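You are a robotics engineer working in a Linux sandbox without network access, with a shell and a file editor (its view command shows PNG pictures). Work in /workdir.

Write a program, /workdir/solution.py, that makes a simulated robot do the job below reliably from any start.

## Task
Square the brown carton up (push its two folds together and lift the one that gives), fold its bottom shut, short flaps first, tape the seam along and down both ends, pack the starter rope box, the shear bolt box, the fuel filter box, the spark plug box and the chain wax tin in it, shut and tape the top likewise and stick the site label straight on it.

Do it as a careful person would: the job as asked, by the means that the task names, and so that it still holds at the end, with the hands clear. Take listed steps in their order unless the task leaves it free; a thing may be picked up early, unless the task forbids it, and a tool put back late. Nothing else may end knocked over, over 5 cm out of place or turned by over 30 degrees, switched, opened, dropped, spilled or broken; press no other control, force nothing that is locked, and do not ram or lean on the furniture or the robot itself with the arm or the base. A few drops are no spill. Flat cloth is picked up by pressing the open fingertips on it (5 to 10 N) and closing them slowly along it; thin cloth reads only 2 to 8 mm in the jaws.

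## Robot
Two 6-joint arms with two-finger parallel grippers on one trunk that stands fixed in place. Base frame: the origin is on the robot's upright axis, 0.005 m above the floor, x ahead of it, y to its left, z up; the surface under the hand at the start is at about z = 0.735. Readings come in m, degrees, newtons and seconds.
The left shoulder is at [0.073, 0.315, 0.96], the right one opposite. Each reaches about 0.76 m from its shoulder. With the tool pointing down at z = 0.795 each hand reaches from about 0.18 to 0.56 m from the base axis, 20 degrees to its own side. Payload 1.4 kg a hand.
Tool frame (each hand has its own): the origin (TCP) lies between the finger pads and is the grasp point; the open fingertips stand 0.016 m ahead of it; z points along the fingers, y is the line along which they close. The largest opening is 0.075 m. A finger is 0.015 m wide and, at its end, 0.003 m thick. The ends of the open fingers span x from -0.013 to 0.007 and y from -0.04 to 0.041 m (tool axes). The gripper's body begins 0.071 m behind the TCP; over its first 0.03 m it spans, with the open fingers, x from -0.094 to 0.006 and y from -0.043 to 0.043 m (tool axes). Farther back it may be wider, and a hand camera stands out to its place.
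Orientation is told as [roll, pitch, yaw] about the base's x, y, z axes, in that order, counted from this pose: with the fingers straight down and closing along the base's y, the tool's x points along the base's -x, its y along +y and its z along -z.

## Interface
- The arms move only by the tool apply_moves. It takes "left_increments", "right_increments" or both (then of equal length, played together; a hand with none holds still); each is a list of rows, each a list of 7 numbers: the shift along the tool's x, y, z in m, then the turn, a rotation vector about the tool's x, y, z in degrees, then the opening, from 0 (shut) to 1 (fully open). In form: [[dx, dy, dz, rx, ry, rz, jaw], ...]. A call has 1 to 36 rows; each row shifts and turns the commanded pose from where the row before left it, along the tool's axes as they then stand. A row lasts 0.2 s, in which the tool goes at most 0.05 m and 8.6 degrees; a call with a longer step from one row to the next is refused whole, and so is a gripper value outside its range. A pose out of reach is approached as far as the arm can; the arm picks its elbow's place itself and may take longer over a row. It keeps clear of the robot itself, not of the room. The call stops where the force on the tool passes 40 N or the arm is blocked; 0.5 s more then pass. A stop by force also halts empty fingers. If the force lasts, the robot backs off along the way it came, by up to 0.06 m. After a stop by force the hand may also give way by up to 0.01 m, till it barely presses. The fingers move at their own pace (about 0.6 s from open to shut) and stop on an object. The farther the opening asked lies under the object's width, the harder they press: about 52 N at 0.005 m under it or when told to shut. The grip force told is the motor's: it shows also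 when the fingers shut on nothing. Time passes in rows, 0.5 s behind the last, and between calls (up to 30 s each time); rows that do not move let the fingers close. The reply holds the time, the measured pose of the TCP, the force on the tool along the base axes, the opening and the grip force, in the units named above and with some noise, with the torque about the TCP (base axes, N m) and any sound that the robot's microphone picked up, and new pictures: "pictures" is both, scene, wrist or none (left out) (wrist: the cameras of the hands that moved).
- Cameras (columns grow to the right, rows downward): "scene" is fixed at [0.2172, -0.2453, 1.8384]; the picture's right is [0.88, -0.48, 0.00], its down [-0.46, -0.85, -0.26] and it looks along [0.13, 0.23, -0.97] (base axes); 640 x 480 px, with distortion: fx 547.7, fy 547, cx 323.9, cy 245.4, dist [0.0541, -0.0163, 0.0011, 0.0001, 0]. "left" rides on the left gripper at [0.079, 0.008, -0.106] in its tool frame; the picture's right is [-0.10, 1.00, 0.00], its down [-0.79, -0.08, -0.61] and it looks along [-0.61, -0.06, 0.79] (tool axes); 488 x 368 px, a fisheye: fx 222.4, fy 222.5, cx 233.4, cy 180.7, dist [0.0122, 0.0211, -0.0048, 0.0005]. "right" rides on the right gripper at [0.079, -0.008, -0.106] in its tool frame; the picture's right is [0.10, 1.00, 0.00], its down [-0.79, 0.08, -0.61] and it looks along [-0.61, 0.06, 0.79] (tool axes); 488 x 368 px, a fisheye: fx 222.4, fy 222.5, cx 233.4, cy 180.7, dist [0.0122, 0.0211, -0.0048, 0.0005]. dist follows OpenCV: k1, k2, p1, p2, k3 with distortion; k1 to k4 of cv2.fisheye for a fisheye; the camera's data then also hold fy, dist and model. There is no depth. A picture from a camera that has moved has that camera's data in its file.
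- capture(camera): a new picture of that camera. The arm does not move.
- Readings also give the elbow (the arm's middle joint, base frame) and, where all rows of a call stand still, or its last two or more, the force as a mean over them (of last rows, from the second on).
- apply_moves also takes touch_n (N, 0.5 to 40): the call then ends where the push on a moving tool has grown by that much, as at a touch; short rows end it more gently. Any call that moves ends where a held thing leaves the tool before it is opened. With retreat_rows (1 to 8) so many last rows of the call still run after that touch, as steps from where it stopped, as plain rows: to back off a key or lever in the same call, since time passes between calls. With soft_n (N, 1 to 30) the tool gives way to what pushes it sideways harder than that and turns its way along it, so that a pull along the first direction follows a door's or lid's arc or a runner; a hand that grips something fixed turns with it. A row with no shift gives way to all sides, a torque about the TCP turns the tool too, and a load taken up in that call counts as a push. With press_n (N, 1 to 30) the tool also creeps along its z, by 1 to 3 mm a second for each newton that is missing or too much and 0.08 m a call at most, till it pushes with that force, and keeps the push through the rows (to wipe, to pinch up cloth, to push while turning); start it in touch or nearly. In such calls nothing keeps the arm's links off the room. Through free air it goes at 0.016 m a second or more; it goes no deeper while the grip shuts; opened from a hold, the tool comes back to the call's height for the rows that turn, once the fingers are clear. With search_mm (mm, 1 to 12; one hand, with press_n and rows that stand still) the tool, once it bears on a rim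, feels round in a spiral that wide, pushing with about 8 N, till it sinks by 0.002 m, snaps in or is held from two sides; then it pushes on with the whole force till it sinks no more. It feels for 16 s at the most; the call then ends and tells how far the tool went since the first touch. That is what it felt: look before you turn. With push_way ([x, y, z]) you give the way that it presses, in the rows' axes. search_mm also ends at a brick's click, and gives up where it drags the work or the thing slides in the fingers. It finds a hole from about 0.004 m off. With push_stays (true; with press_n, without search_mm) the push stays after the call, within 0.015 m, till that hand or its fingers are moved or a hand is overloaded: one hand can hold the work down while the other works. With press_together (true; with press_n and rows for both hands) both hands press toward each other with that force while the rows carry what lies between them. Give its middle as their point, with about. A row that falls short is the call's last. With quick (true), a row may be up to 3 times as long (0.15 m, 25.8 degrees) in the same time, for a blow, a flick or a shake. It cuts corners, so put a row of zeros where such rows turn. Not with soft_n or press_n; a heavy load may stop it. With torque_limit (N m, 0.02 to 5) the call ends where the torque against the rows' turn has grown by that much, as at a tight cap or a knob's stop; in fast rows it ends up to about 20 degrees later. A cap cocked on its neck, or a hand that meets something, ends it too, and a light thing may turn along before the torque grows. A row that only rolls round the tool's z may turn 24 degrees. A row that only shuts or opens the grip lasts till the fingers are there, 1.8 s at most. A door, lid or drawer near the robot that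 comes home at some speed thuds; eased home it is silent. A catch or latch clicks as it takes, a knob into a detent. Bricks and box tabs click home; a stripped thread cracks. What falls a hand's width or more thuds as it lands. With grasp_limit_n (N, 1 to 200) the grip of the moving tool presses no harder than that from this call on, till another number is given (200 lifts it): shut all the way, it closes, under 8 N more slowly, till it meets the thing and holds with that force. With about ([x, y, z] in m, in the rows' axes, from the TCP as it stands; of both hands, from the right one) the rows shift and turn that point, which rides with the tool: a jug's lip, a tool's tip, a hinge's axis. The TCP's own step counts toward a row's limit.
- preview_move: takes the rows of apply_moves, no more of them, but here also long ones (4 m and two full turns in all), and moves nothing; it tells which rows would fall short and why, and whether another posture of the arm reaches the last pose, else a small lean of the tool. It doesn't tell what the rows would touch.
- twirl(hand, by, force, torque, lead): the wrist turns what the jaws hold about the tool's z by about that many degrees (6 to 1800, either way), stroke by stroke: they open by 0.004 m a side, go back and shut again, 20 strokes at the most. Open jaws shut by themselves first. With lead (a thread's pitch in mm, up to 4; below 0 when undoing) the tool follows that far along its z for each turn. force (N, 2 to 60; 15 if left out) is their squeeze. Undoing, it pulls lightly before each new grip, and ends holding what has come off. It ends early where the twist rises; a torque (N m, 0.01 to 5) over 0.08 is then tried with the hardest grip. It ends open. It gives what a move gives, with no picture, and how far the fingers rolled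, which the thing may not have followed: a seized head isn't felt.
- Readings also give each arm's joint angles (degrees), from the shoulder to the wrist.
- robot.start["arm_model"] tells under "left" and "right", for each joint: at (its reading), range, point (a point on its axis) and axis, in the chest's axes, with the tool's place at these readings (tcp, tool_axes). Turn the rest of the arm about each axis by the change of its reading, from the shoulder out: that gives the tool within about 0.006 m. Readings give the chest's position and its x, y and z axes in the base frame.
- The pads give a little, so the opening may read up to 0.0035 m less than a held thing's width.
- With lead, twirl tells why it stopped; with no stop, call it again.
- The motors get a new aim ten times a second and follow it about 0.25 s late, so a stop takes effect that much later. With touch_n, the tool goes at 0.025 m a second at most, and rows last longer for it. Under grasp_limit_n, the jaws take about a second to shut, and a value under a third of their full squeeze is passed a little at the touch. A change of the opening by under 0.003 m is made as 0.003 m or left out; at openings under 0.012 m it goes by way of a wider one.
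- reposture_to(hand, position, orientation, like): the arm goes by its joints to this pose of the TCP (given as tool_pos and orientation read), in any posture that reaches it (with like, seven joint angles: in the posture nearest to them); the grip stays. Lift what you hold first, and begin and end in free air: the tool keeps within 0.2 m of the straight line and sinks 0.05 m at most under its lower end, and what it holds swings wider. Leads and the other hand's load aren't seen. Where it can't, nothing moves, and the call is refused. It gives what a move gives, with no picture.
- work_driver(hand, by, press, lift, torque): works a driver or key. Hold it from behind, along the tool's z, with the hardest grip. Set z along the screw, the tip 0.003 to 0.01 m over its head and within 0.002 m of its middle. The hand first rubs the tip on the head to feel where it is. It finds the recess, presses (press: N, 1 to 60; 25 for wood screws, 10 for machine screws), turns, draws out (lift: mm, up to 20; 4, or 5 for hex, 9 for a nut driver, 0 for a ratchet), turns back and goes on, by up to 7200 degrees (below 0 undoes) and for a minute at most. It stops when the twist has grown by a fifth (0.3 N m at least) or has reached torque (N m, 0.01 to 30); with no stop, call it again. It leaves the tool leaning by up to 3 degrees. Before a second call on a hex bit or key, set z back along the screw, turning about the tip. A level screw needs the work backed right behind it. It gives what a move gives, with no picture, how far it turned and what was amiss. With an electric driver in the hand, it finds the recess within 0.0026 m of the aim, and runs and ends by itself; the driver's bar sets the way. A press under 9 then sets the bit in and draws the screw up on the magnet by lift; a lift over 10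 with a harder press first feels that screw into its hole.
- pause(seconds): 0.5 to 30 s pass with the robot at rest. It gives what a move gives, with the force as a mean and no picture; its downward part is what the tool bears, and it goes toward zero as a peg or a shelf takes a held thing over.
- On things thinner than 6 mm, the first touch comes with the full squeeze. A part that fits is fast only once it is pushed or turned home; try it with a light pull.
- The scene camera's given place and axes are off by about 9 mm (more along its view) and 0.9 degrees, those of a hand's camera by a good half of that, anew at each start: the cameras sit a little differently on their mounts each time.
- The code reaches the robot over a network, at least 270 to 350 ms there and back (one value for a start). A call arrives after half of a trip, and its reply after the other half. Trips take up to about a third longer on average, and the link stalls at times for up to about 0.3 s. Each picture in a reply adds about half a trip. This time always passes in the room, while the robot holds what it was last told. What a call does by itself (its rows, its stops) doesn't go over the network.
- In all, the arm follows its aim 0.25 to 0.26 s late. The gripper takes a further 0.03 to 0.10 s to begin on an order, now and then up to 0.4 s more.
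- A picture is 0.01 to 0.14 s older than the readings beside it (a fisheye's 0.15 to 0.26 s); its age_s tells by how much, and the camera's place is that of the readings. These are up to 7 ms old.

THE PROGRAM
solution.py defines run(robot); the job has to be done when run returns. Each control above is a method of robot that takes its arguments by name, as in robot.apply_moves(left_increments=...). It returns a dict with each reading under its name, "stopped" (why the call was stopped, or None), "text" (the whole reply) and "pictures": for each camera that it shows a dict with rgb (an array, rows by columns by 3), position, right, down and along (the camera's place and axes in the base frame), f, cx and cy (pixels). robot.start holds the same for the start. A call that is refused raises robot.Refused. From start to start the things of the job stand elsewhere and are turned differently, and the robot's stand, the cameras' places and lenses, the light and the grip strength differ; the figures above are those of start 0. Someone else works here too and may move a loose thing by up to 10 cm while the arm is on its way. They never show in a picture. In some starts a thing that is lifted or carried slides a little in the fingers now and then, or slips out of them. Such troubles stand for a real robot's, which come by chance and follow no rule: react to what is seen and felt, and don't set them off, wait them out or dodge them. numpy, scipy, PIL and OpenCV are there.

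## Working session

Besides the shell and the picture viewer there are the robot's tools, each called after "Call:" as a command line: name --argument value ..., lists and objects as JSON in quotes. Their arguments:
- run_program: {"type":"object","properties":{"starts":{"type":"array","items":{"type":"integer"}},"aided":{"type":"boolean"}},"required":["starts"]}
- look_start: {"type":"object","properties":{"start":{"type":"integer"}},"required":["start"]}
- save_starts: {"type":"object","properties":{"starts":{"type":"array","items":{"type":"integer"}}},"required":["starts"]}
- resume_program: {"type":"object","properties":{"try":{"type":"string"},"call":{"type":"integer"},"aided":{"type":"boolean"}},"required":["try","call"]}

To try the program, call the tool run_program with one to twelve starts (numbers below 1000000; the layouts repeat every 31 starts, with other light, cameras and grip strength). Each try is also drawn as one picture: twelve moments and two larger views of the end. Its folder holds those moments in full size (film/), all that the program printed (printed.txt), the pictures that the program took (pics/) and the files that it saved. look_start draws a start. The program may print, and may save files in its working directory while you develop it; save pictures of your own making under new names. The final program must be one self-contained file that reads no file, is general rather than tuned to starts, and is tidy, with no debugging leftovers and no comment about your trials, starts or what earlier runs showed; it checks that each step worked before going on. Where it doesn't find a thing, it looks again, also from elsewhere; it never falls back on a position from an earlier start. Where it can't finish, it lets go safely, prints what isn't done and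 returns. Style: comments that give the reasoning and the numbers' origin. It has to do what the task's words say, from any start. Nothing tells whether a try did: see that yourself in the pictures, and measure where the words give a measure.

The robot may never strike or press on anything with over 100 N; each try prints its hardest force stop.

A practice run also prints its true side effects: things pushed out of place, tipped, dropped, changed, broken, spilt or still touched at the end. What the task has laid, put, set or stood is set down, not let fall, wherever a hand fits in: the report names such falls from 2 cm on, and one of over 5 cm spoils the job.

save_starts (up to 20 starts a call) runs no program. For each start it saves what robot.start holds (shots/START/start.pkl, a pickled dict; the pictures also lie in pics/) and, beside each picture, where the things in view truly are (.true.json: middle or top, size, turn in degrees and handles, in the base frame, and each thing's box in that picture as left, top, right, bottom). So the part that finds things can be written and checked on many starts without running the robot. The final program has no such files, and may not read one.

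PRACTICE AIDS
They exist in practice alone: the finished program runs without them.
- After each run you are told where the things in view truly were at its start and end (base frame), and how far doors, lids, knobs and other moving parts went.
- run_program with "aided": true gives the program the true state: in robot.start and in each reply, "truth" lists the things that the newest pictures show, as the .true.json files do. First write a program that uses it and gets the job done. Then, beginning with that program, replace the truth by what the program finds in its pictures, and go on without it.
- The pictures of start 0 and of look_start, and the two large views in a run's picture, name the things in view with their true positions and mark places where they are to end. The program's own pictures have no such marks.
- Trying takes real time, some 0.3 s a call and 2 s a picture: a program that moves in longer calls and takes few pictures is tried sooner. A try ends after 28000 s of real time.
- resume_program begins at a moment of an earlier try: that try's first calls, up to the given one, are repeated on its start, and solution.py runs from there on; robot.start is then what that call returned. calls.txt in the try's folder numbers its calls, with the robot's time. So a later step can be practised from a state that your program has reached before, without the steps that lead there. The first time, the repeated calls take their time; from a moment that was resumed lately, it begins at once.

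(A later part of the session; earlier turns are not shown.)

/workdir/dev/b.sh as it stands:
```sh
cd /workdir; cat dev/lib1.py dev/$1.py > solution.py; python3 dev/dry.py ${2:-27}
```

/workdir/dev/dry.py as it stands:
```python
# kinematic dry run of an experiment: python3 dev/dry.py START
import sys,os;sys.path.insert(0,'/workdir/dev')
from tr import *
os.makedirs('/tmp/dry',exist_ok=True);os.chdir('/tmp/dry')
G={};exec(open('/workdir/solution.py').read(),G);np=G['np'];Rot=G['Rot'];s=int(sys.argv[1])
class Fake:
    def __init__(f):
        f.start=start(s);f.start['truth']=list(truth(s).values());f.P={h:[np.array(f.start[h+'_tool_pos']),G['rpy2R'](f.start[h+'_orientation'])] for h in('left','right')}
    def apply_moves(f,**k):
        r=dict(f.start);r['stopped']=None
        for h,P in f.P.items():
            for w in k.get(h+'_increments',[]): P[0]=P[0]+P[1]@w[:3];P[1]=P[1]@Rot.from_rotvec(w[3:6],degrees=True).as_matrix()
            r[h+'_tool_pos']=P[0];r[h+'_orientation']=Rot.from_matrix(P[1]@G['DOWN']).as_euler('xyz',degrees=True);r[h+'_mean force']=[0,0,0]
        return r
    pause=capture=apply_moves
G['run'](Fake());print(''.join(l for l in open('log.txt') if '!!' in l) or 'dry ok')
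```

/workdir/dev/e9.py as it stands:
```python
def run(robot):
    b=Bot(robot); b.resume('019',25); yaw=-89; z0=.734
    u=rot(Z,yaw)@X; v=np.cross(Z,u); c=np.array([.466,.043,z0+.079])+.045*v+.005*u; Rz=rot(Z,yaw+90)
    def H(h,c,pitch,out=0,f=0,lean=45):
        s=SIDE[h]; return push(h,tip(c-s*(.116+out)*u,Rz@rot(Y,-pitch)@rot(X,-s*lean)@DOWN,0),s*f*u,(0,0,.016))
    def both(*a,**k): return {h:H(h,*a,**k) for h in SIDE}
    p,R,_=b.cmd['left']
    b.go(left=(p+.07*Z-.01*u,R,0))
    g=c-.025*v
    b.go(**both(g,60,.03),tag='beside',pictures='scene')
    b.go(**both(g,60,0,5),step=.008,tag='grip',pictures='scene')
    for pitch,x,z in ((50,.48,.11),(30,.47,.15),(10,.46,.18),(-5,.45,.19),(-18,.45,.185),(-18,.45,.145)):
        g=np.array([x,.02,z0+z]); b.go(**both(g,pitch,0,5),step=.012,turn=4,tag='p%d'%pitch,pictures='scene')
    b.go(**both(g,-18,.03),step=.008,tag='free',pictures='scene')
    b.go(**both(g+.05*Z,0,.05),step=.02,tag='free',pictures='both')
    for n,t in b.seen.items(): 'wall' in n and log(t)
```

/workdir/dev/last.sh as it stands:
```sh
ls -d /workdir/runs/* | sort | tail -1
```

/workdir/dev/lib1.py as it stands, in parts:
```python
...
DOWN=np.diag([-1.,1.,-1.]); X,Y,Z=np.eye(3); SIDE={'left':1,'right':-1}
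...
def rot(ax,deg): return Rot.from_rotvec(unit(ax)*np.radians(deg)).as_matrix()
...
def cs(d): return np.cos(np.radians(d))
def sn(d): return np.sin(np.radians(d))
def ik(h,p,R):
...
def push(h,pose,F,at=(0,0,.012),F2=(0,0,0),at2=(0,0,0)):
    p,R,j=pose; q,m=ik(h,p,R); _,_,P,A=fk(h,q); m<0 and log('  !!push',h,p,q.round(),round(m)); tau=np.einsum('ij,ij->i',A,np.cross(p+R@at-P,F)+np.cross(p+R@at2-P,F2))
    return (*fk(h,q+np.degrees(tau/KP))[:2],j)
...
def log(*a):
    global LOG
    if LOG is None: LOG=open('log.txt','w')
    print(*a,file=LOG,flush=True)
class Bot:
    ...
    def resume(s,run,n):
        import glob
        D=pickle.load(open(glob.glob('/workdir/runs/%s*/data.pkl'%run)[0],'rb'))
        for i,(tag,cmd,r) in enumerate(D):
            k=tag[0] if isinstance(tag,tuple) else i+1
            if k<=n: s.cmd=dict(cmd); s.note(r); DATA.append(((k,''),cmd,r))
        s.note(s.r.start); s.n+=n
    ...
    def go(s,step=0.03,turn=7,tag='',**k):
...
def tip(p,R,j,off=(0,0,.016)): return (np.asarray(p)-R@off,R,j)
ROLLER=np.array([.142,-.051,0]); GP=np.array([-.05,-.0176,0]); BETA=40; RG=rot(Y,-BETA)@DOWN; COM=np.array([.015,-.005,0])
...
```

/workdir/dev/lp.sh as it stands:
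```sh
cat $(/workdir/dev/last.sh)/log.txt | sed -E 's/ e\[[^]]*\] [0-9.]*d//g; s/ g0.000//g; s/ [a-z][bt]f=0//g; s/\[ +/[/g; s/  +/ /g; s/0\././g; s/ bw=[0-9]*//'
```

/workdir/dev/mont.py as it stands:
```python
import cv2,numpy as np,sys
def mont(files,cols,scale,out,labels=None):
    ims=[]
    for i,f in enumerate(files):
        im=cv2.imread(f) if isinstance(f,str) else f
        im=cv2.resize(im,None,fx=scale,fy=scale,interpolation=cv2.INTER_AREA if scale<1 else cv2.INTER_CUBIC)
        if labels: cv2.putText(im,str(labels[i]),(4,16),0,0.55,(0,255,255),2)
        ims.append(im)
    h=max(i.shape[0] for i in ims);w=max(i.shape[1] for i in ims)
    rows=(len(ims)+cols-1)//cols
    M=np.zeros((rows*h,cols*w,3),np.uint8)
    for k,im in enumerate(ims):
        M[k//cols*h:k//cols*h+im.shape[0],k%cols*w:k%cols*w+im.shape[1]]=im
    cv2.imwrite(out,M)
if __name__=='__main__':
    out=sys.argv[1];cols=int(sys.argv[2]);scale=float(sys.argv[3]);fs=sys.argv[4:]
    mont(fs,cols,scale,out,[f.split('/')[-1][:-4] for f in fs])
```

Call:
resume_program --try "019_start27" --call 25 --aided true

```text
start 27: the program ran to its end; ended at 87 s after 11 calls; force stops 0; side effects: none; picture: runs/020_start27/film.png
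truly, at the start (base frame, m): brown carton middle [0.522, 0.052, 0.736], turned -84.0 degrees; starter rope box middle [0.53, 0.295, 0.746], turned -68.0 degrees; brown carton inside top [0.478, 0.047, 0.813], turned -84.0 degrees; shear bolt box middle [0.501, 0.492, 0.749], turned 57.0 degrees; fuel filter box middle [0.413, 0.349, 0.753], turned -27.0 degrees; spark plug box middle [0.375, 0.026, 0.747], turned 103.0 degrees; chain wax tin middle [0.483, -0.448, 0.752], turned -67.0 degrees; site label middle [0.669, 0.297, 0.809], turned -93.0 degrees; red tape gun middle [0.55, -0.296, 0.763], turned 11.0 degrees; brown carton right bottom flap middle [0.457, -0.141, 0.739], turned to -0.0 degrees (shut 90.0, open 0.0); brown carton back bottom flap middle [0.449, -0.106, 0.745], turned to 0.0 degrees (shut 90.0, open 0.0); brown carton right wall middle [0.542, -0.132, 0.739], turned to 2.0 degrees (shut 90.0, open 0.0); brown carton back wall middle [0.538, -0.097, 0.745], turned to 178.0 degrees (shut 90.0, open 0.0)
truly, at the end (base frame, m): brown carton middle [0.375, 0.02, 0.861], turned -93.0 degrees; starter rope box middle [0.517, 0.29, 0.746], turned -69.0 degrees; brown carton inside top [0.452, 0.016, 0.905], turned -93.0 degrees; shear bolt box middle [0.501, 0.492, 0.749], turned 57.0 degrees; fuel filter box middle [0.413, 0.349, 0.753], turned -27.0 degrees; spark plug box middle [0.359, 0.025, 0.747], turned 87.0 degrees; chain wax tin middle [0.483, -0.448, 0.752], turned -67.0 degrees; site label middle [0.669, 0.297, 0.809], turned -93.0 degrees; brown carton left bottom flap middle [0.458, 0.134, 0.946], turned to 0.0 degrees (shut 90.0, open 0.0); brown carton right bottom flap middle [0.446, -0.089, 0.946], turned to -0.1 degrees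 (shut 90.0, open 0.0); brown carton left wall middle [0.458, 0.134, 0.861], turned to 95.1 degrees (shut 90.0, open 0.0); brown carton right wall middle [0.446, -0.089, 0.861], turned to 95.1 degrees (shut 90.0, open 0.0); brown carton right top flap middle [0.446, -0.089, 0.776], turned to 0.0 degrees (shut 90.0, open 0.0); brown carton left top flap middle [0.458, 0.134, 0.776], turned to -0.0 degrees (shut 90.0, open 0.0); brown carton front bottom flap middle [0.376, 0.02, 0.95], turned to 0.9 degrees (shut 90.0, open 0.0); brown carton back bottom flap middle [0.529, 0.025, 0.95], turned to 0.0 degrees (shut 90.0, open 0.0)
truly, parts that move: brown carton right bottom flap turns from 90 (shut) to 0 (open) degrees: -0 at the start, -0.1 to -0 on the way, -0.1 at the end; brown carton back bottom flap turns from 90 (shut) to 0 (open) degrees: 0 at the start, 0 to 0 on the way, 0 at the end; brown carton right wall turns from 90 (shut) to 0 (open) degrees: 2 at the start, 2 to 135 on the way, 95.1 at the end; brown carton back wall turns from 90 (shut) to 0 (open) degrees: 178 at the start, 45 to 178 on the way, 84.9 at the end; brown carton left wall turns from 90 (shut) to 0 (open) degrees: 107.5 at the start, 51.3 to 135 on the way, 95.1 at the end; brown carton left top flap turns from 90 (shut) to 0 (open) degrees: -0 at the start, -0 to -0 on the way, -0 at the end; brown carton right top flap turns from 90 (shut) to 0 (open) degrees: -0 at the start, -0 to -0 on the way, 0 at the end; brown carton left bottom flap turns from 90 (shut) to 0 (open) degrees: 0 at the start, 0 to 0 on the way, 0 at the end
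```

```bash
cd /workdir && dev/lp.sh;  python3 dev/sm.py -p .47,.03,.85 -s 320 -n 5 -f 30
```

```text
#26 t=66 |l p[.484 .179 .783] F[2 0 -1] 
#27 beside t=68 |l p[.469 .192 .812] F[2 0 -2] |r p[.48 -.105 .822] F[0 0 2] lw=85 rw=85 in=[.466, .043, .813] -89.0
#28 grip t=71 |l p[.47 .166 .815] F[-1 7 0] |r p[.474 -.079 .823] F[-1 -6 2] lw=89 rw=89 in=[.466, .043, .813] -89.0
#29 p50 t=72 |l p[.461 .147 .838] F[-3 6 -1] |r p[.469 -.098 .843] F[0 -5 -2] lw=90 rw=90 in=[.463, .025, .834] -89.0
#30 p30 t=75 |l p[.457 .145 .882] F[1 4 -2] |r p[.464 -.1 .885] F[-1 -5 0] lw=91 rw=91 in=[.457, .023, .879] -9.0
#31 p10 t=77 |l p[.452 .144 .921] F[-6 4 -1] |r p[.457 -.102 .926] F[-4 -4 -2] lw=92 rw=92 in=[.455, .019, .922] -92.0
#32 p-5 t=79 |l p[.445 .144 .933] F[-7 4 -2] |r p[.451 -.102 .937] F[0 -4 1] lw=93 rw=93 in=[.45, .018, .934] -92.0
#33 p-18 t=81 |l p[.449 .144 .926] F[-2 4 -1] |r p[.454 -.101 .931] F[-8 -5 -1] lw=95 rw=95 in=[.453, .016, .928] -93.0
#34 p-18 t=82 |l p[.448 .144 .896] F[1 4 2] |r p[.455 -.101 .897] F[1 -4 0] lw=95 rw=95 in=[.452, .015, .905] -93.0
#35 free t=85 |l p[.449 .17 .89 ] F[-8 0 0] |r p[.455 -.127 .892] F[-6 1 0] lw=95 rw=95 in=[.452, .016, .905] -93.0
#36 free t=86 |l p[.446 .19 .933] F[7 1 -1] |r p[.452 -.149 .935] F[6 -1 0] lw=95 rw=95 in=[.452, .016, .905] -93.0
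{'name': 'brown carton left wall', 'centre': [.458, .134, .861], 'moves': 'turns', 'axis': [.0, .0, 1.0], 'pivot': [.533, .135, .861], 'now': 95.1, 'shut_open': [9.0, .0]}
{'name': 'brown carton right wall', 'centre': [.446, -.089, .861], 'moves': 'turns', 'axis': [.0, .0, 1.0], 'pivot': [.371, -.09, .861], 'now': 95.1, 'shut_open': [9.0, .0]}
```

View /workdir/v/a.png

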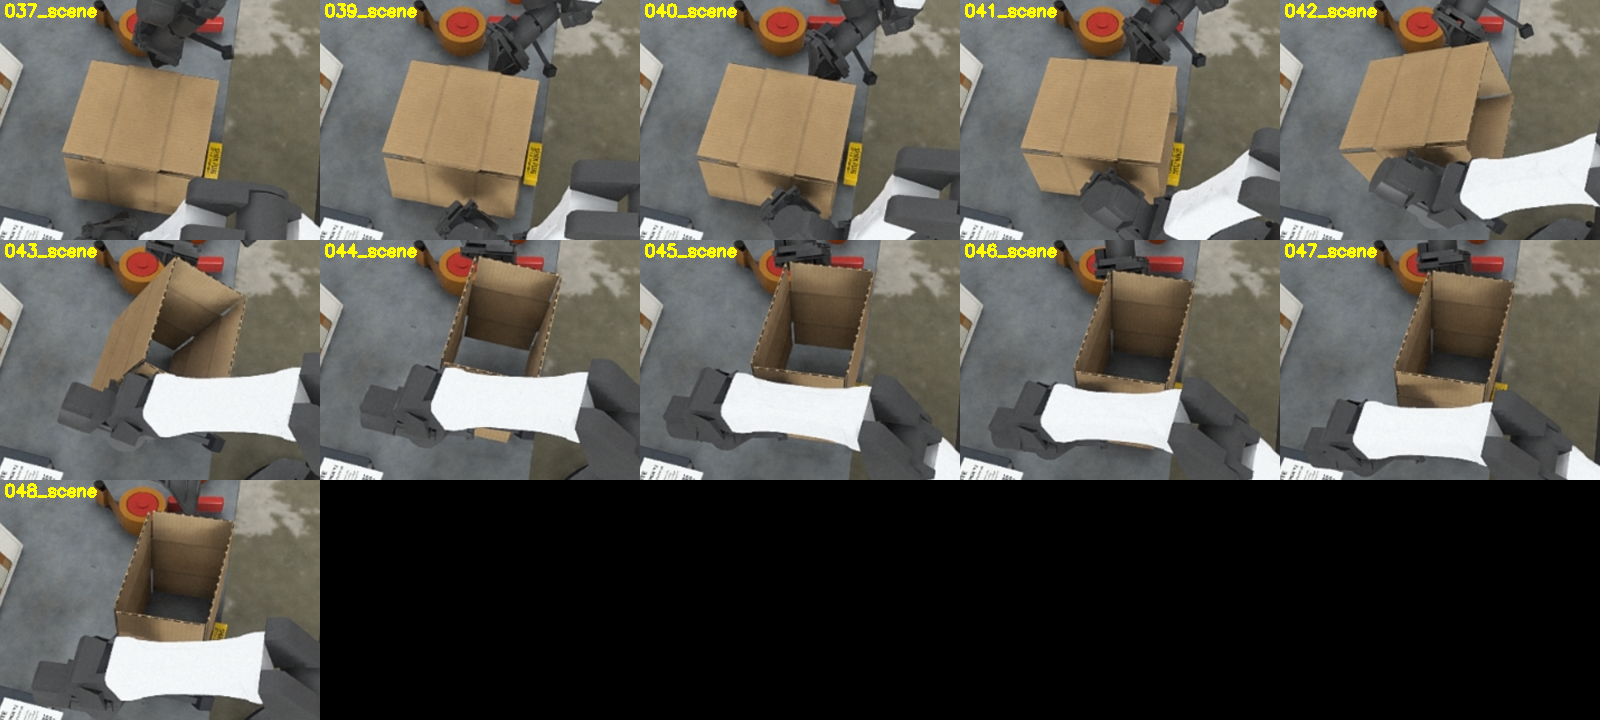

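```bash
cd /workdir
cat > dev/e10.py <<'EOF'
def run(robot):
    b=Bot(robot); b.resume('020',36); yaw=-93; z0=.734
    u=rot(Z,yaw)@X; v=np.cross(Z,u); c=np.array([.452,.0225,z0+.174]); Rz=rot(Z,yaw+90)
    def H(h,d,z,pitch=20,f=0):
        s=SIDE[h]; return push(h,tip(c-s*(.11-d)*u+z*Z,Rz@rot(Z,-s*85)@rot(Y,-pitch)@DOWN,0,(.007,0,.016)),-f*Z,(0,0,.016))
    def both(*a,**k): return {h:H(h,*a,**k) for h in SIDE}
    b.go(**both(-.06,.08,30),tag='beside',pictures='scene')
    for d,z in ((0,.06),(.03,.05),(.045,.02),(.045,0),(.045,.04),(.03,.08),(.045,.0),(.04,-.025),(.045,.0),(.045,.06),(.045,0),(.035,-.05),(.045,-.02),(.045,.03),(.0,.13)):
        b.go(**both(d,z,25),step=.008,tag='d%.3f z%.3f'%(d,z),pictures='scene')
EOF
dev/b.sh e10
```

```text
  !!push left [0.458 0.133 1.055] [ 19.  44.  25. 102.  67. -67.] -14
  !!push right [ 0.446 -0.088  1.055] [ 25.  41.  30.  95.  69. -54.] -7
  !!IK left d0.000 z0.130 13 14 [0.458 0.133 1.055] [ 19.  44.  25. 102.  67. -67.] -14
  !!IK right d0.000 z0.130 13 14 [ 0.446 -0.088  1.055] [ 25.  41.  30.  95.  69. -54.] -7
```

Call:
resume_program --try "020_start27" --call 36 --aided true

```text
start 27: the program ran to its end; ended at 125 s after 16 calls; force stops 0; side effects: none; picture: runs/021_start27/film.png
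truly, at the start (base frame, m): brown carton middle [0.522, 0.052, 0.736], turned -84.0 degrees; starter rope box middle [0.53, 0.295, 0.746], turned -68.0 degrees; brown carton inside top [0.478, 0.047, 0.813], turned -84.0 degrees; shear bolt box middle [0.501, 0.492, 0.749], turned 57.0 degrees; fuel filter box middle [0.413, 0.349, 0.753], turned -27.0 degrees; spark plug box middle [0.375, 0.026, 0.747], turned 103.0 degrees; chain wax tin middle [0.483, -0.448, 0.752], turned -67.0 degrees; site label middle [0.669, 0.297, 0.809], turned -93.0 degrees; red tape gun middle [0.55, -0.296, 0.763], turned 11.0 degrees; brown carton right bottom flap middle [0.457, -0.141, 0.739], turned to -0.0 degrees (shut 90.0, open 0.0); brown carton back bottom flap middle [0.449, -0.106, 0.745], turned to 0.0 degrees (shut 90.0, open 0.0); brown carton right wall middle [0.542, -0.132, 0.739], turned to 2.0 degrees (shut 90.0, open 0.0); brown carton back wall middle [0.538, -0.097, 0.745], turned to 178.0 degrees (shut 90.0, open 0.0)
truly, at the end (base frame, m): brown carton middle [0.373, 0.025, 0.861], turned -93.0 degrees; starter rope box middle [0.517, 0.29, 0.746], turned -69.0 degrees; shear bolt box middle [0.501, 0.492, 0.749], turned 57.0 degrees; fuel filter box middle [0.413, 0.349, 0.753], turned -27.0 degrees; spark plug box middle [0.359, 0.025, 0.747], turned 87.0 degrees; site label middle [0.669, 0.297, 0.809], turned -93.0 degrees; brown carton left bottom flap middle [0.456, 0.099, 0.92], turned to 70.8 degrees (shut 90.0, open 0.0); brown carton right bottom flap middle [0.444, -0.055, 0.925], turned to 63.3 degrees (shut 90.0, open 0.0); brown carton back bottom flap middle [0.528, 0.021, 0.95], turned to -1.4 degrees (shut 90.0, open 0.0); brown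 carton front bottom flap middle [0.372, 0.025, 0.95], turned to -1.5 degrees (shut 90.0, open 0.0); brown carton left wall middle [0.457, 0.135, 0.861], turned to 91.9 degrees (shut 90.0, open 0.0); brown carton right wall middle [0.444, -0.089, 0.861], turned to 91.9 degrees (shut 90.0, open 0.0); brown carton back wall middle [0.527, 0.021, 0.861], turned to 88.1 degrees (shut 90.0, open 0.0); brown carton left top flap middle [0.457, 0.135, 0.776], turned to -0.0 degrees (shut 90.0, open 0.0); brown carton right top flap middle [0.443, -0.089, 0.776], turned to 0.0 degrees (shut 90.0, open 0.0); brown carton back top flap middle [0.526, 0.021, 0.772], turned to 1.0 degrees (shut 90.0, open 0.0)
truly, parts that move: brown carton right bottom flap turns from 90 (shut) to 0 (open) degrees: -0 at the start, -0.1 to 120.1 on the way, 63.3 at the end; brown carton back bottom flap turns from 90 (shut) to 0 (open) degrees: 0 at the start, -2.7 to 0 on the way, -1.4 at the end; brown carton right wall turns from 90 (shut) to 0 (open) degrees: 2 at the start, 2 to 95.5 on the way, 91.9 at the end; brown carton back wall turns from 90 (shut) to 0 (open) degrees: 178 at the start, 84.5 to 178 on the way, 88.1 at the end; brown carton left wall turns from 90 (shut) to 0 (open) degrees: 85.8 at the start, 85.8 to 95.5 on the way, 91.9 at the end; brown carton right top flap turns from 90 (shut) to 0 (open) degrees: 0 at the start, 0 to 0 on the way, 0 at the end; brown carton left top flap turns from 90 (shut) to 0 (open) degrees: -0 at the start, -0 to -0 on the way, -0 at the end; brown carton left bottom flap turns from 90 (shut) to 0 (open) degrees: 0 at the start, 0 to 132.9 on the way, 70.8 at the end
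```

```bash
cd /workdir && dev/lp.sh;  python3 dev/sm.py -p .45,.02,.9 -w .5 -s 300 -n 5 -f 49
```

```text
#37 beside t=90 |l p[.462 .191 .998] F[6 0 2] |r p[.445 -.15 1. ] F[1 0 0] lw=95 rw=95 in=[.452, .016, .905] -93.0
#38 d.000 z.060 t=93 |l p[.456 .136 .987] F[-6 4 -2] |r p[.445 -.095 .987] F[-3 -4 -1] lbf=5 lw=94 rbf=5 rw=94 in=[.452, .016, .905] -93.0
#39 d.030 z.050 t=95 |l p[.453 .121 .978] F[-2 4 1] |r p[.446 -.079 .979] F[-3 -6 0] lbf=17 lw=94 rbf=19 rw=94 in=[.452, .016, .905] -93.0
#40 d.045 z.020 t=97 |l p[.455 .103 .954] F[4 1 6] |r p[.449 -.054 .965] F[0 -4 4] bbf=-1 fbf=-1 lbf=48 lw=94 rbf=45 rw=94 in=[.452, .016, .905] -93.0
#41 d.045 z.000 t=98 |l p[.456 .095 .941] F[4 1 7] |r p[.452 -.044 .949] F[2 -1 7] bbf=-2 fbf=-1 lbf=68 lw=93 rbf=62 rw=93 in=[.452, .016, .905] -93.0
#42 d.045 z.040 t=101 |l p[.453 .095 .964] F[-5 3 -2] |r p[.447 -.048 .971] F[-5 -4 -2] bbf=-1 fbf=-1 lbf=47 lw=93 rbf=46 rw=93 in=[.452, .016, .905] -93.0
#43 d.030 z.080 t=103 |l p[.454 .098 1.005] F[-6 1 -3] |r p[.446 -.058 1.01 ] F[-4 -1 -2] bbf=-1 fbf=-1 lbf=33 lw=92 rbf=30 rw=92 in=[.452, .016, .905] -93.0
#44 d.045 z.000 t=106 |l p[.456 .081 .932] F[4 -1 5] |r p[.45 -.034 .943] F[2 0 4] bbf=-1 fbf=-1 lbf=85 lw=92 rbf=73 rw=92 in=[.452, .016, .905] -93.0
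#45 d.040 z-.025 t=108 |l p[.458 .082 .908] F[3 -1 3] |r p[.451 -.033 .92 ] F[2 2 4] bbf=-1 btf=1 fbf=-1 lbf=115 lw=92 rbf=97 rw=92 in=[.452, .016, .905] -93.0
#46 d.045 z.000 t=110 |l p[.455 .079 .926] F[-3 1 0] |r p[.45 -.032 .938] F[-5 -3 0] bbf=-1 fbf=-1 lbf=92 lw=92 rbf=80 rw=92 in=[.452, .016, .905] -93.0
#47 d.045 z.060 t=112 |l p[.452 .082 .985] F[-6 3 -4] |r p[.447 -.039 .993] F[-5 -2 -2] bbf=-1 btf=1 fbf=-1 lbf=60 lw=92 rbf=50 rw=92 in=[.452, .016, .905] -93.0
#48 d.045 z.000 t=115 |l p[.454 .081 .925] F[4 -1 5] |r p[.449 -.033 .935] F[1 1 2] bbf=-1 fbf=-1 lbf=94 lw=92 rbf=82 rw=92 in=[.452, .016, .905] -93.0
#49 d.035 z-.050 t=117 |l p[.456 .081 .883] F[0 -2 3] |r p[.453 -.033 .895] F[2 2 4] bbf=-1 btf=1 fbf=-1 lbf=132 lw=92 rbf=120 rw=92 in=[.452, .016, .905] -93.0
#50 d.045 z-.020 t=119 |l p[.454 .079 .906] F[-4 1 0] |r p[.449 -.03 .916] F[-4 -1 0] bbf=-1 btf=1 fbf=-1 lbf=115 lw=92 rbf=101 rw=92 in=[.452, .016, .905] -93.0
#51 d.045 z.030 t=122 |l p[.453 .083 .954] F[-1 0 0] |r p[.445 -.037 .96 ] F[-3 -1 -2] bbf=-1 fbf=-1 lbf=70 lw=91 rbf=63 rw=91 in=[.452, .016, .905] -93.0
 !!push left [.458 .133 1.055] [19. 44. 25. 102. 67. -67.] -14
 !!push right [.446 -.088 1.055] [25. 41. 3. 95. 69. -54.] -7
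 !!IK left d.000 z.130 13 14 [.458 .133 1.055] [19. 44. 25. 102. 67. -67.] -14
 !!IK right d.000 z.130 13 14 [.446 -.088 1.055] [25. 41. 3. 95. 69. -54.] -7
#52 d.000 z.130 t=125 |l p[.461 .11 1.022] F[-5 1 -3] |r p[.446 -.076 1.03 ] F[-5 -1 -3] {'left hand out of reach, approached as far as the arm can': 'row 10 (row 10: joint 4 at its end (1 is at the shoulder); short by .006 m and .0 degrees)'} bbf=-1 btf=1 fbf=-1 lbf=70 lw=91 rbf=63 rw=91 in=[.452, .016, .905] -93.0
```

View /workdir/v/a.png

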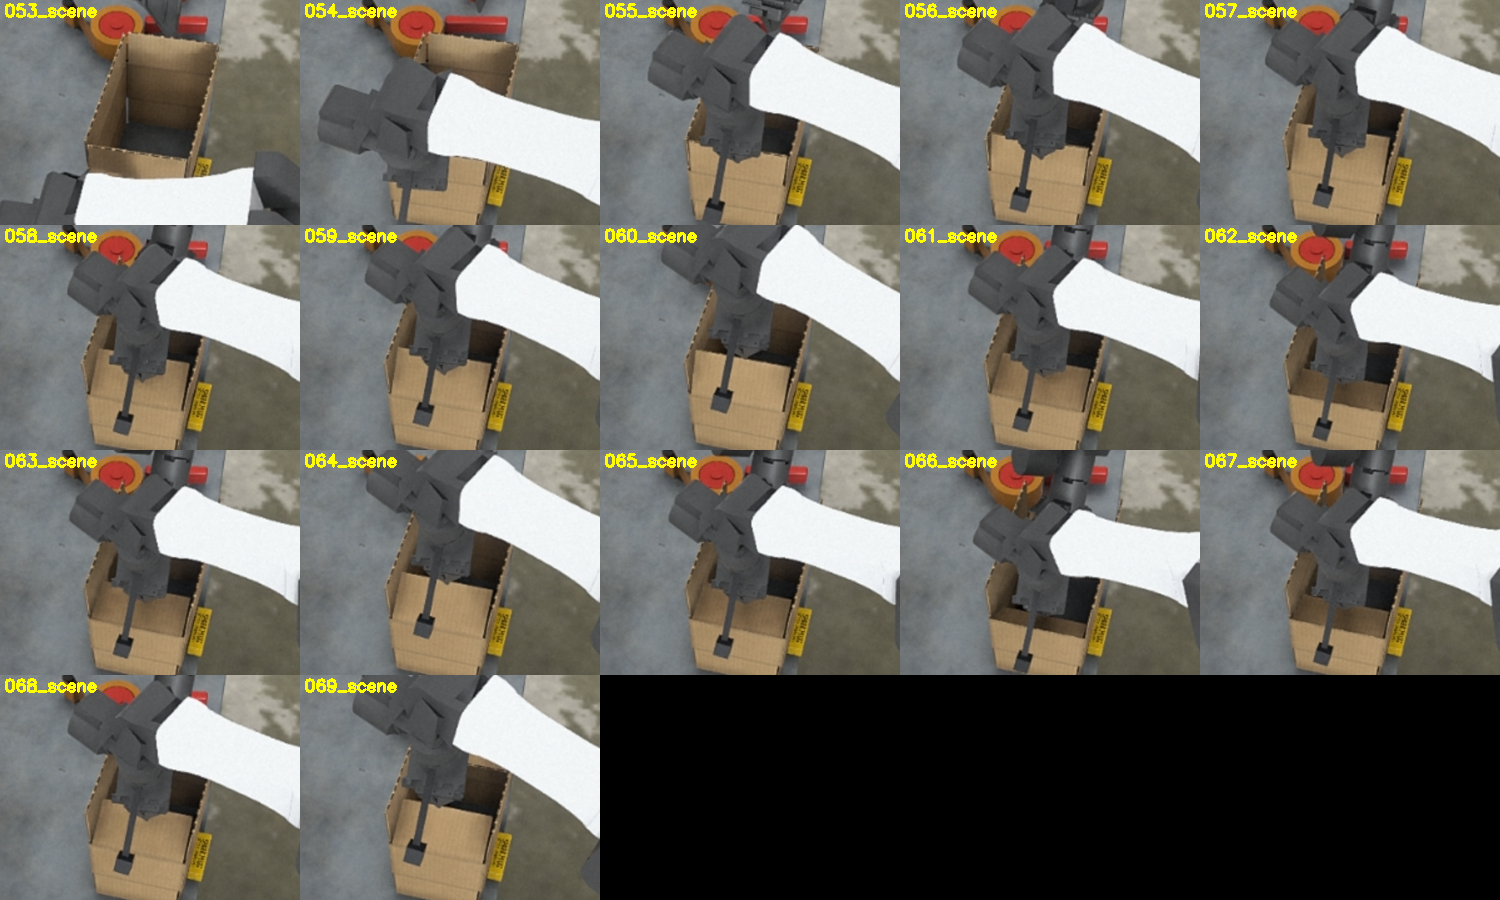

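```bash
cd /workdir
python3 - <<'EOF'
exec(open('/workdir/dev/lib1.py').read())
def gp(c,n,t,al,RG):
    Zg=np.cross(t,n); Xg=rot(Zg,-al)@n; G=np.column_stack([Xg,np.cross(Zg,Xg),Zg]); return c+G@(GP-ROLLER),G@RG
for cx,cy in ((.36,0),(.42,-.1),(.46,0),(.46,.1)):
 for top in (.915,.84):
  print('centre',cx,cy,top)
  for beta in (20,45):
   RG=rot(Y,-beta)@DOWN
   for psi in (-30,-15,0,15,30):
    t=-rot(Z,psi)@X; c=np.array([cx,cy,top])
    ok=lambda P,n,tt,als:[a for a in als if min(ik('right',*gp(p,n,tt,a,RG))[1] for p in P)>3]
    f=lambda l:'%4d..%4d'%(l[0],l[-1]) if l else '    --    '
    A=range(-120,91,5)
    a=ok([c-.126*t-.05*Z,c-.126*t],t,Z,A);b=ok([c-.11*t+.012*Z],-Z,t,A);b2=ok([c+.11*t+.012*Z],-Z,t,A);d=ok([c+.126*t,c+.126*t-.06*Z],-t,-Z,A)
    if a and d: print('  b%d psi%4d first %s top %s %s last %s'%(beta,psi,f(a),f(b),f(b2),f(d)))
EOF
```

```text
centre 0.36 0 0.915
  b20 psi -30 first   -5..   5 top  -85..  90  -90..  80 last   10..  15
  b20 psi  15 first -120..-100 top  -85.. -10  -65..  30 last   45..  90
  b20 psi  30 first -120..-120 top  -90.. -30  -50.. -35 last  -10..   0
  b45 psi  15 first -120..-105 top  -85.. -15  -70..   5 last   65..  90
  b45 psi  30 first -120..-115 top  -85.. -25  -95.. -15 last  -15..  80
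centre 0.36 0 0.84
  b20 psi  15 first -120.. -95 top  -75..   0  -45..  40 last   60..  90
  b20 psi  30 first -120..-110 top  -85.. -20 -100..  -5 last  -10..  90
  b45 psi  15 first -120..-100 top  -75.. -10  -35..  20 last   65..  90
  b45 psi  30 first -120..-110 top  -80.. -15  -95..   0 last  -15..  90
centre 0.42 -0.1 0.915
  b20 psi   0 first -120..-100 top  -85..  -5  -65..  25 last   45..  90
  b20 psi  15 first -120..-120 top  -90.. -30 -100..-100 last  -15..   0
  b45 psi   0 first -120..-105 top  -85.. -15  -45..   5 last   55..  90
  b45 psi  15 first -120..-115 top  -85.. -25 -100.. -20 last  -15..  75
centre 0.42 -0.1 0.84
  b20 psi   0 first -120.. -95 top  -75..   0  -45..  35 last   60..  90
  b20 psi  15 first -120..-110 top  -85.. -20 -100.. -10 last  -15..  85
  b45 psi   0 first -120..-100 top  -75.. -10  -45..  20 last   55..  90
  b45 psi  15 first -120..-110 top  -80.. -15 -100..   0 last  -15..  90
  b45 psi  30 first -120..-115 top  -85.. -25 -105.. -25 last  -15..  70
centre 0.46 0 0.915
  b20 psi  15 first -120..-120 top  -95.. -30  -75..   5 last   30..  90
  b45 psi  15 first -120..-120 top  -90.. -30  -70..  -5 last   30..  85
centre 0.46 0 0.84
  b20 psi  15 first -120..-115 top  -85.. -20  -65..  15 last   35..  90
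  b45 psi  15 first -120..-115 top  -80.. -25  -60..   5 last   45..  90
centre 0.46 0.1 0.915
centre 0.46 0.1 0.84
  b20 psi  15 first -120..-120 top  -90.. -25  -70.. -50 last   35..  40
  b45 psi  15 first -120..-120 top  -85.. -30  -70..   5 last   30..  40
```

```bash
cd /workdir && cat > /tmp/scan.py <<'EOF'
exec(open('/workdir/dev/lib1.py').read())
def gp(c,n,t,al,RG):
    Zg=np.cross(t,n); Xg=rot(Zg,-al)@n; G=np.column_stack([Xg,np.cross(Zg,Xg),Zg]); return c+G@(GP-ROLLER),G@RG
for cx,cy in ((.36,0),(.46,-.12),(.46,0),(.46,.1)):
  print('centre',cx,cy)
  for nm,RG in (('flip-25',rot(Y,25)@DOWN@rot(Z,180)),('flip0',DOWN@rot(Z,180)),('flip20',rot(Y,-20)@DOWN@rot(Z,180))):
   for psi in range(-180,180,15):
    t=-rot(Z,psi)@X; C=[np.array([cx,cy,top]) for top in (.915,.84)]
    ok=lambda P,n,tt,als:[a for a in als if min(ik('right',*gp(c+p,n,tt,a,RG))[1] for p in P for c in C)>3]
    f=lambda l:'%4d..%4d%s'%(l[0],l[-1],' *'[len(l)!=(l[-1]-l[0])//10+1]) if l else '    --     '
    A=range(-110,91,10)
    a=ok([-.126*t-.05*Z,-.126*t],t,Z,range(-100,1,10))
    if not a: continue
    d=ok([.126*t,.126*t-.06*Z],-t,-Z,range(0,91,10))
    if not d: continue
    b=ok([-.11*t+.012*Z],-Z,t,A);b2=ok([.11*t+.012*Z],-Z,t,A)
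    print('  %7s psi%4d first %s top %s %s last %s'%(nm,psi,f(a),f(b),f(b2),f(d)))
EOF
python3 /tmp/scan.py
```

```text
centre 0.36 0
    flip0 psi-105 first -100.. -90  top -110..  20   -10..  50  last   80..  90 
    flip0 psi -90 first -100.. -90  top -110..  20   -50..  50  last   50..  90 
    flip0 psi -75 first -100.. -70  top  -90..  40   -90..  40  last   20..  90 
    flip0 psi -60 first -100.. -50  top  -70..  60  -110..  50  last    0..  90 
    flip0 psi -45 first -100..   0  top  -60..  90  -110..  50  last    0..  90 
    flip0 psi -30 first -100..   0  top  -60..  90   -70..  60  last   40..  90 
    flip0 psi -15 first -100.. -30  top  -60..  80   -60..  70  last   60..  90 
    flip0 psi   0 first -100.. -70  top  -60..  30   -40..  90  last   70..  90 
    flip0 psi  15 first -100..-100  top  -60..   0   -40..  90  last   70..  90 
   flip20 psi -90 first -100.. -60  top  -70..  50   -10..  60  last   80..  90 
   flip20 psi -75 first -100.. -30  top  -90..  70   -30..  60  last   70..  90 
   flip20 psi -60 first -100.. -10  top  -90..  80   -90..  60  last   10..  90 
   flip20 psi -45 first -100..   0  top  -80..  90  -100..  70  last    0..  90 
   flip20 psi -30 first -100.. -20  top  -70..  90   -90..  80  last   10..  90 
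   flip20 psi -15 first -100.. -80  top  -70..  10   -80..  90  last   20..  90 
   flip20 psi   0 first -100..-100  top  -70..   0   -60..  70  last   50..  90 
centre 0.46 -0.12
    flip0 psi-120 first -100.. -80  top -110..  20   -30..  50  last   70..  90 
    flip0 psi-105 first -100.. -80  top -110..  30   -50..  50  last   40..  90 
    flip0 psi -90 first -100.. -60  top  -90..  50  -110..  50  last   10..  90 
    flip0 psi -75 first -100.. -40  top  -70..  70  -110..  50  last    0..  90 
    flip0 psi -60 first -100..   0  top  -60..  90   -90..  50  last   10..  90 
    flip0 psi -45 first -100.. -10  top  -60..  90   -70..  70  last   50..  90 
    flip0 psi -30 first -100.. -50  top  -60..  40   -60..  90  last   60..  90 
    flip0 psi -15 first -100.. -80  top  -60..  20   -40..  90  last   70..  90 
   flip20 psi-120 first -100.. -70  top  -40..  40     0..  60  last   90..  90 
   flip20 psi-105 first -100.. -40  top  -80..  60   -10..  60  last   80..  90 
   flip20 psi -90 first -100.. -20  top  -90..  70   -30..  60  last   60..  90 
   flip20 psi -75 first -100..   0  top  -90..  90   -90..  70  last    0..  90 
   flip20 psi -60 first -100..   0  top  -80..  90   -90..  80  last    0..  90 
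   flip20 psi -45 first -100.. -60  top  -70..  30   -80..  90  last   10..  90 
   flip20 psi -30 first -100.. -90  top  -70..   0   -70..  90  last   30..  90 
   flip20 psi -15 first -100..-100  top  -70.. -10   -50..  40  last   50..  90 
centre 0.46 0
    flip0 psi-105 first -100.. -70  top -110..  40   -10..  50  last   80..  90 
    flip0 psi -90 first -100.. -70  top -110..  40   -30..  50  last   60..  90 
    flip0 psi -75 first -100.. -50  top -110..  60   -80..  50  last   20..  90 
    flip0 psi -60 first -100..   0  top  -80..  90  -110..  60  last    0..  90 
    flip0 psi -45 first -100..   0  top  -70..  90  -110..  70  last    0..  90 
    flip0 psi -30 first -100.. -50  top  -70..  60   -70..  90  last   40..  90 
    flip0 psi -15 first -100.. -80  top  -70..  10   -60..  90  last   50..  90 
    flip0 psi   0 first -100..-100  top  -70..   0   -50..  90  last   60..  90 
   flip20 psi -90 first -100.. -40  top  -90..  60     0..  60  last   90..  90 
   flip20 psi -75 first -100.. -10  top -100..  80   -20..  70  last   70..  90 
   flip20 psi -60 first -100..   0  top  -90..  90  -100..  80  last   10..  90 
   flip20 psi -45 first -100.. -30  top  -80..  80  -100..  90  last    0..  90 
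   flip20 psi -30 first -100.. -80  top  -80..  10   -80..  90  last   10..  90 
   flip20 psi -15 first -100..-100  top  -70.. -10   -70..  90  last   30..  90 
centre 0.46 0.1
  flip-25 psi -45 first  -30..   0  top -110..  90* -110.. -20  last    0..  30 
    flip0 psi -90 first -100.. -60  top -110..  50     0..  60  last   90..  90 
    flip0 psi -75 first -100.. -50  top -110..  60   -20..  60  last   70..  90 
    flip0 psi -60 first -100..   0  top -110..  90   -60..  70  last   30..  90 
    flip0 psi -45 first -100..   0  top -100..  90  -110..  80  last    0..  90 
    flip0 psi -30 first -100.. -50  top  -80..  50  -110..  90  last    0..  90 
    flip0 psi -15 first -100.. -90  top  -80..  10   -70..  90  last   40..  90 
    flip0 psi   0 first -100..-100  top  -80.. -10   -60..  90  last   50..  90 
   flip20 psi -75 first -100.. -20  top -100..  80     0..  70  last   90..  90 
   flip20 psi -60 first -100..   0  top -100..  90   -10..  80  last   80..  90 
   flip20 psi -45 first -100.. -20  top -100..  90  -100..  90  last   10..  90 
   flip20 psi -30 first -100.. -90  top  -90..   0  -100..  90  last    0..  90 
```

```bash
cd /workdir
cat > dev/e11.py <<'EOF'
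def run(robot):
    b=Bot(robot); b.resume('021',52); yaw=-93; z0=.734
    u=rot(Z,yaw)@X; v=np.cross(Z,u); c=np.array([.45,.023,z0+.174]); Rz=rot(Z,yaw+90)
    def H(h,a,r,pitch=20,f=0):
        s=SIDE[h]; i=s*u; e=sn(a)*i+cs(a)*Z; n=cs(a)*i-sn(a)*Z
        return push(h,tip(c-.11*i+r*e-.004*n,Rz@rot(Z,-s*85)@rot(Y,-pitch)@DOWN,0,(.007,0,.016)),f*n,(0,0,.016))
    def both(*a,**k): return {h:H(h,*a,**k) for h in SIDE}
    b.go(**both(45,.075,25))
    for a,p,f in ((90,25,3),(120,22,4),(140,20,4),(155,15,5),(170,10,5),(130,20,0),(90,25,0),(50,25,0)):
        b.go(**both(a,.055,p,f),step=.008,tag='a%d'%a,pictures='scene')
    b.go(**both(-20,.11,30),pictures='scene')
    b.go(left=(np.array([.35,.33,1.02]),rot(Z,-30)@rot(Y,-30)@DOWN,0))
    def P(c,turn,z,j): R=rot(Z,turn); return tip(c+R@(-.077*v)+z*Z,R@rot(Z,87)@rot(Y,-15)@DOWN,j)
    b.go(right=[P(c,0,.1,.5),P(c,0,.045,.5)],step=.015); b.go(right=P(c,0,.045,0))
    c2=np.array([.485,-.06,c[2]])
    b.go(right=[P(c+(c2-c)*k,-70*k,.05,0) for k in (.2,.4,.6,.8,1)],step=.01,turn=4,pictures='scene')
    b.go(right=[P(c2,-70,.05,.5)]*4+[P(c2,-70,.11,.5)],pictures='scene')
    for n,t in b.seen.items(): 'wall' in n and log(t)
EOF
dev/b.sh e11
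```

```text
  !!IK left  3 4 [0.458 0.176 1.027] [ 11.  31.  55.  87.  61. -75.] 1
  !!IK right  11 16 [0.373 0.023 1.023] [ 46.  53.  14. 101.  80. -40.] -13
  !!IK right  19 20 [0.459 0.012 0.973] [38. 61. 14. 91. 95. 20.] -18
  !!IK right  6 7 [0.459 0.012 1.033] [38. 56. 14. 96. 95. 20.] -49
```

Call:
resume_program --try "021_start27" --call 52 --aided true

```text
start 27: the program ran to its end; ended at 158 s after 15 calls; force stops 0; side effects: none; picture: runs/022_start27/film.png
truly, at the start (base frame, m): brown carton middle [0.522, 0.052, 0.736], turned -84.0 degrees; starter rope box middle [0.53, 0.295, 0.746], turned -68.0 degrees; brown carton inside top [0.478, 0.047, 0.813], turned -84.0 degrees; shear bolt box middle [0.501, 0.492, 0.749], turned 57.0 degrees; fuel filter box middle [0.413, 0.349, 0.753], turned -27.0 degrees; spark plug box middle [0.375, 0.026, 0.747], turned 103.0 degrees; chain wax tin middle [0.483, -0.448, 0.752], turned -67.0 degrees; site label middle [0.669, 0.297, 0.809], turned -93.0 degrees; red tape gun middle [0.55, -0.296, 0.763], turned 11.0 degrees; brown carton right bottom flap middle [0.457, -0.141, 0.739], turned to -0.0 degrees (shut 90.0, open 0.0); brown carton back bottom flap middle [0.449, -0.106, 0.745], turned to 0.0 degrees (shut 90.0, open 0.0); brown carton right wall middle [0.542, -0.132, 0.739], turned to 2.0 degrees (shut 90.0, open 0.0); brown carton back wall middle [0.538, -0.097, 0.745], turned to 178.0 degrees (shut 90.0, open 0.0)
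truly, at the end (base frame, m): brown carton middle [0.373, 0.029, 0.861], turned -93.0 degrees; starter rope box middle [0.517, 0.29, 0.746], turned -69.0 degrees; brown carton inside top [0.45, 0.025, 0.905], turned -93.0 degrees; shear bolt box middle [0.501, 0.492, 0.749], turned 57.0 degrees; fuel filter box middle [0.413, 0.349, 0.753], turned -27.0 degrees; spark plug box middle [0.359, 0.025, 0.747], turned 87.0 degrees; site label middle [0.669, 0.297, 0.809], turned -93.0 degrees; brown carton back bottom flap middle [0.527, 0.014, 0.95], turned to -1.4 degrees (shut 90.0, open 0.0); brown carton front bottom flap middle [0.372, 0.029, 0.95], turned to -1.5 degrees (shut 90.0, open 0.0); brown carton right bottom flap middle [0.447, -0.052, 0.907], turned to 90.9 degrees (shut 90.0, open 0.0); brown carton left bottom flap middle [0.453, 0.096, 0.904], turned to 95.5 degrees (shut 90.0, open 0.0); brown carton back wall middle [0.526, 0.014, 0.861], turned to 92.3 degrees (shut 90.0, open 0.0); brown carton right wall middle [0.443, -0.09, 0.861], turned to 87.7 degrees (shut 90.0, open 0.0); brown carton left wall middle [0.456, 0.134, 0.861], turned to 87.7 degrees (shut 90.0, open 0.0); brown carton back top flap middle [0.525, 0.015, 0.772], turned to 1.1 degrees (shut 90.0, open 0.0); brown carton front top flap middle [0.374, 0.029, 0.772], turned to 0.8 degrees (shut 90.0, open 0.0)
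truly, parts that move: brown carton right bottom flap turns from 90 (shut) to 0 (open) degrees: -0 at the start, -0.1 to 166.8 on the way, 90.9 at the end; brown carton back bottom flap turns from 90 (shut) to 0 (open) degrees: 0 at the start, -2.7 to 0 on the way, -1.4 at the end; brown carton right wall turns from 90 (shut) to 0 (open) degrees: 2 at the start, 2 to 95.1 on the way, 87.7 at the end; brown carton back wall turns from 90 (shut) to 0 (open) degrees: 178 at the start, 84.9 to 178 on the way, 92.3 at the end; brown carton left bottom flap turns from 90 (shut) to 0 (open) degrees: 0 at the start, 0 to 170.3 on the way, 95.5 at the end; brown carton left wall turns from 90 (shut) to 0 (open) degrees: 95.1 at the start, 87.7 to 95.1 on the way, 87.7 at the end; brown carton right top flap turns from 90 (shut) to 0 (open) degrees: 0 at the start, 0 to 0 on the way, 0 at the end; brown carton left top flap turns from 90 (shut) to 0 (open) degrees: -0 at the start, -0 to -0 on the way, -0 at the end
```

```bash
cd /workdir && dev/lp.sh;  python3 dev/sm.py -p .45,.02,.9 -w .5 -s 300 -n 5 -f 76
```

```text
#53 t=126 |l p[.451 .078 .968] F[7 -2 2] |r p[.445 -.036 .994] F[2 0 2] 
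#54 a90 t=128 |l p[.448 .075 .917] F[4 -1 2] |r p[.443 -.031 .933] F[2 1 3] bbf=-1 fbf=-1 lbf=103 lw=91 rbf=84 rw=91 in=[.452, .016, .905] -93.0
#55 a120 t=130 |l p[.448 .083 .894] F[-1 3 5] |r p[.444 -.036 .908] F[-1 -1 2] bbf=-1 fbf=-1 lbf=127 lw=91 rbf=110 rw=91 in=[.452, .016, .905] -93.0
#56 a140 t=132 |l p[.448 .091 .88 ] F[1 -2 3] |r p[.442 -.045 .892] F[2 2 3] bbf=-1 fbf=-1 lbf=142 lw=91 rbf=128 rw=91 in=[.452, .016, .905] -93.0
#57 a155 t=134 |l p[.448 .11 .867] F[-2 0 0] |r p[.438 -.061 .877] F[-6 -2 1] bbf=-1 fbf=-1 lbf=164 lw=91 rbf=152 rw=91 in=[.452, .016, .905] -93.0
#58 a170 t=135 |l p[.449 .117 .865] F[-5 -1 -1] |r p[.439 -.07 .872] F[-1 3 0] bbf=-1 fbf=-1 lbf=170 lw=90 rbf=166 rw=90 in=[.452, .016, .905] -93.0
#59 a130 t=138 |l p[.449 .086 .88 ] F[2 0 1] |r p[.444 -.04 .893] F[3 0 1] bbf=-1 fbf=-1 lbf=141 lw=89 rbf=129 rw=89 in=[.452, .016, .905] -93.0
#60 a90 t=140 |l p[.448 .077 .909] F[-3 4 -2] |r p[.443 -.033 .923] F[1 -1 0] bbf=-1 fbf=-1 lbf=112 lw=89 rbf=96 rw=89 in=[.452, .016, .905] -93.0
#61 a50 t=142 |l p[.45 .088 .944] F[0 -2 -1] |r p[.444 -.044 .956] F[0 0 -1] bbf=-1 fbf=-1 lbf=95 lw=89 rbf=90 rw=89 in=[.452, .016, .905] -93.0
 !!IK left 3 4 [.458 .176 1.027] [11. 31. 55. 87. 61. -75.] 1
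#62 t=144 |l p[.455 .17 1.012] F[0 -1 -1] |r p[.443 -.132 1.015] F[-1 1 -2] bbf=-1 fbf=-1 lbf=95 lw=89 rbf=90 rw=89 in=[.452, .016, .905] -93.0
#63 t=147 |l p[.353 .322 1.011] F[0 -1 0] 
 !!IK right 11 16 [.373 .023 1.023] [46. 53. 14. 101. 8. -4.] -13
#64 t=150 |r p[.376 .009 1.034] F[-3 -4 -3] g.038 {'right hand out of reach, approached as far as the arm can': 'row 12 (row 12: joint 4 at its end (1 is at the shoulder); short by .012 m and 1.0 degrees)'} 
#65 t=151 |r p[.379 .015 .973] F[4 2 2] 
 !!IK right 19 20 [.459 .012 .973] [38. 61. 14. 91. 95. 2.] -18
#66 t=156 |r p[.45 .007 .983] F[-1 0 0] {'right hand out of reach, approached as far as the arm can': 'row 19 (row 19: joint 4 at its end (1 is at the shoulder); short by .003 m and 1.0 degrees)'} bbf=-1 btf=1 fbf=-1 lbf=95 lw=87 rbf=90 rw=87 in=[.45, .025, .905] -93.0
 !!IK right 6 7 [.459 .012 1.033] [38. 56. 14. 96. 95. 2.] -49
#67 t=158 |r p[.453 .005 .982] F[-1 0 0] g.038 {'right hand out of reach, approached as far as the arm can': 'row 5 (row 5: joint 4 at its end (1 is at the shoulder); short by .017 m and .0 degrees)'} bbf=-1 btf=1 fbf=-1 lbf=95 lw=87 rbf=90 rw=87 in=[.45, .025, .905] -93.0
{'name': 'brown carton back wall', 'centre': [.526, .014, .861], 'moves': 'turns', 'axis': [.0, .0, 1.0], 'pivot': [.518, -.095, .861], 'now': 92.3, 'shut_open': [9.0, .0]}
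{'name': 'brown carton right wall', 'centre': [.443, -.09, .861], 'moves': 'turns', 'axis': [.0, .0, 1.0], 'pivot': [.369, -.08, .861], 'now': 87.7, 'shut_open': [9.0, .0]}
{'name': 'brown carton left wall', 'centre': [.456, .134, .861], 'moves': 'turns', 'axis': [.0, .0, 1.0], 'pivot': [.531, .124, .861], 'now': 87.7, 'shut_open': [9.0, .0]}
```

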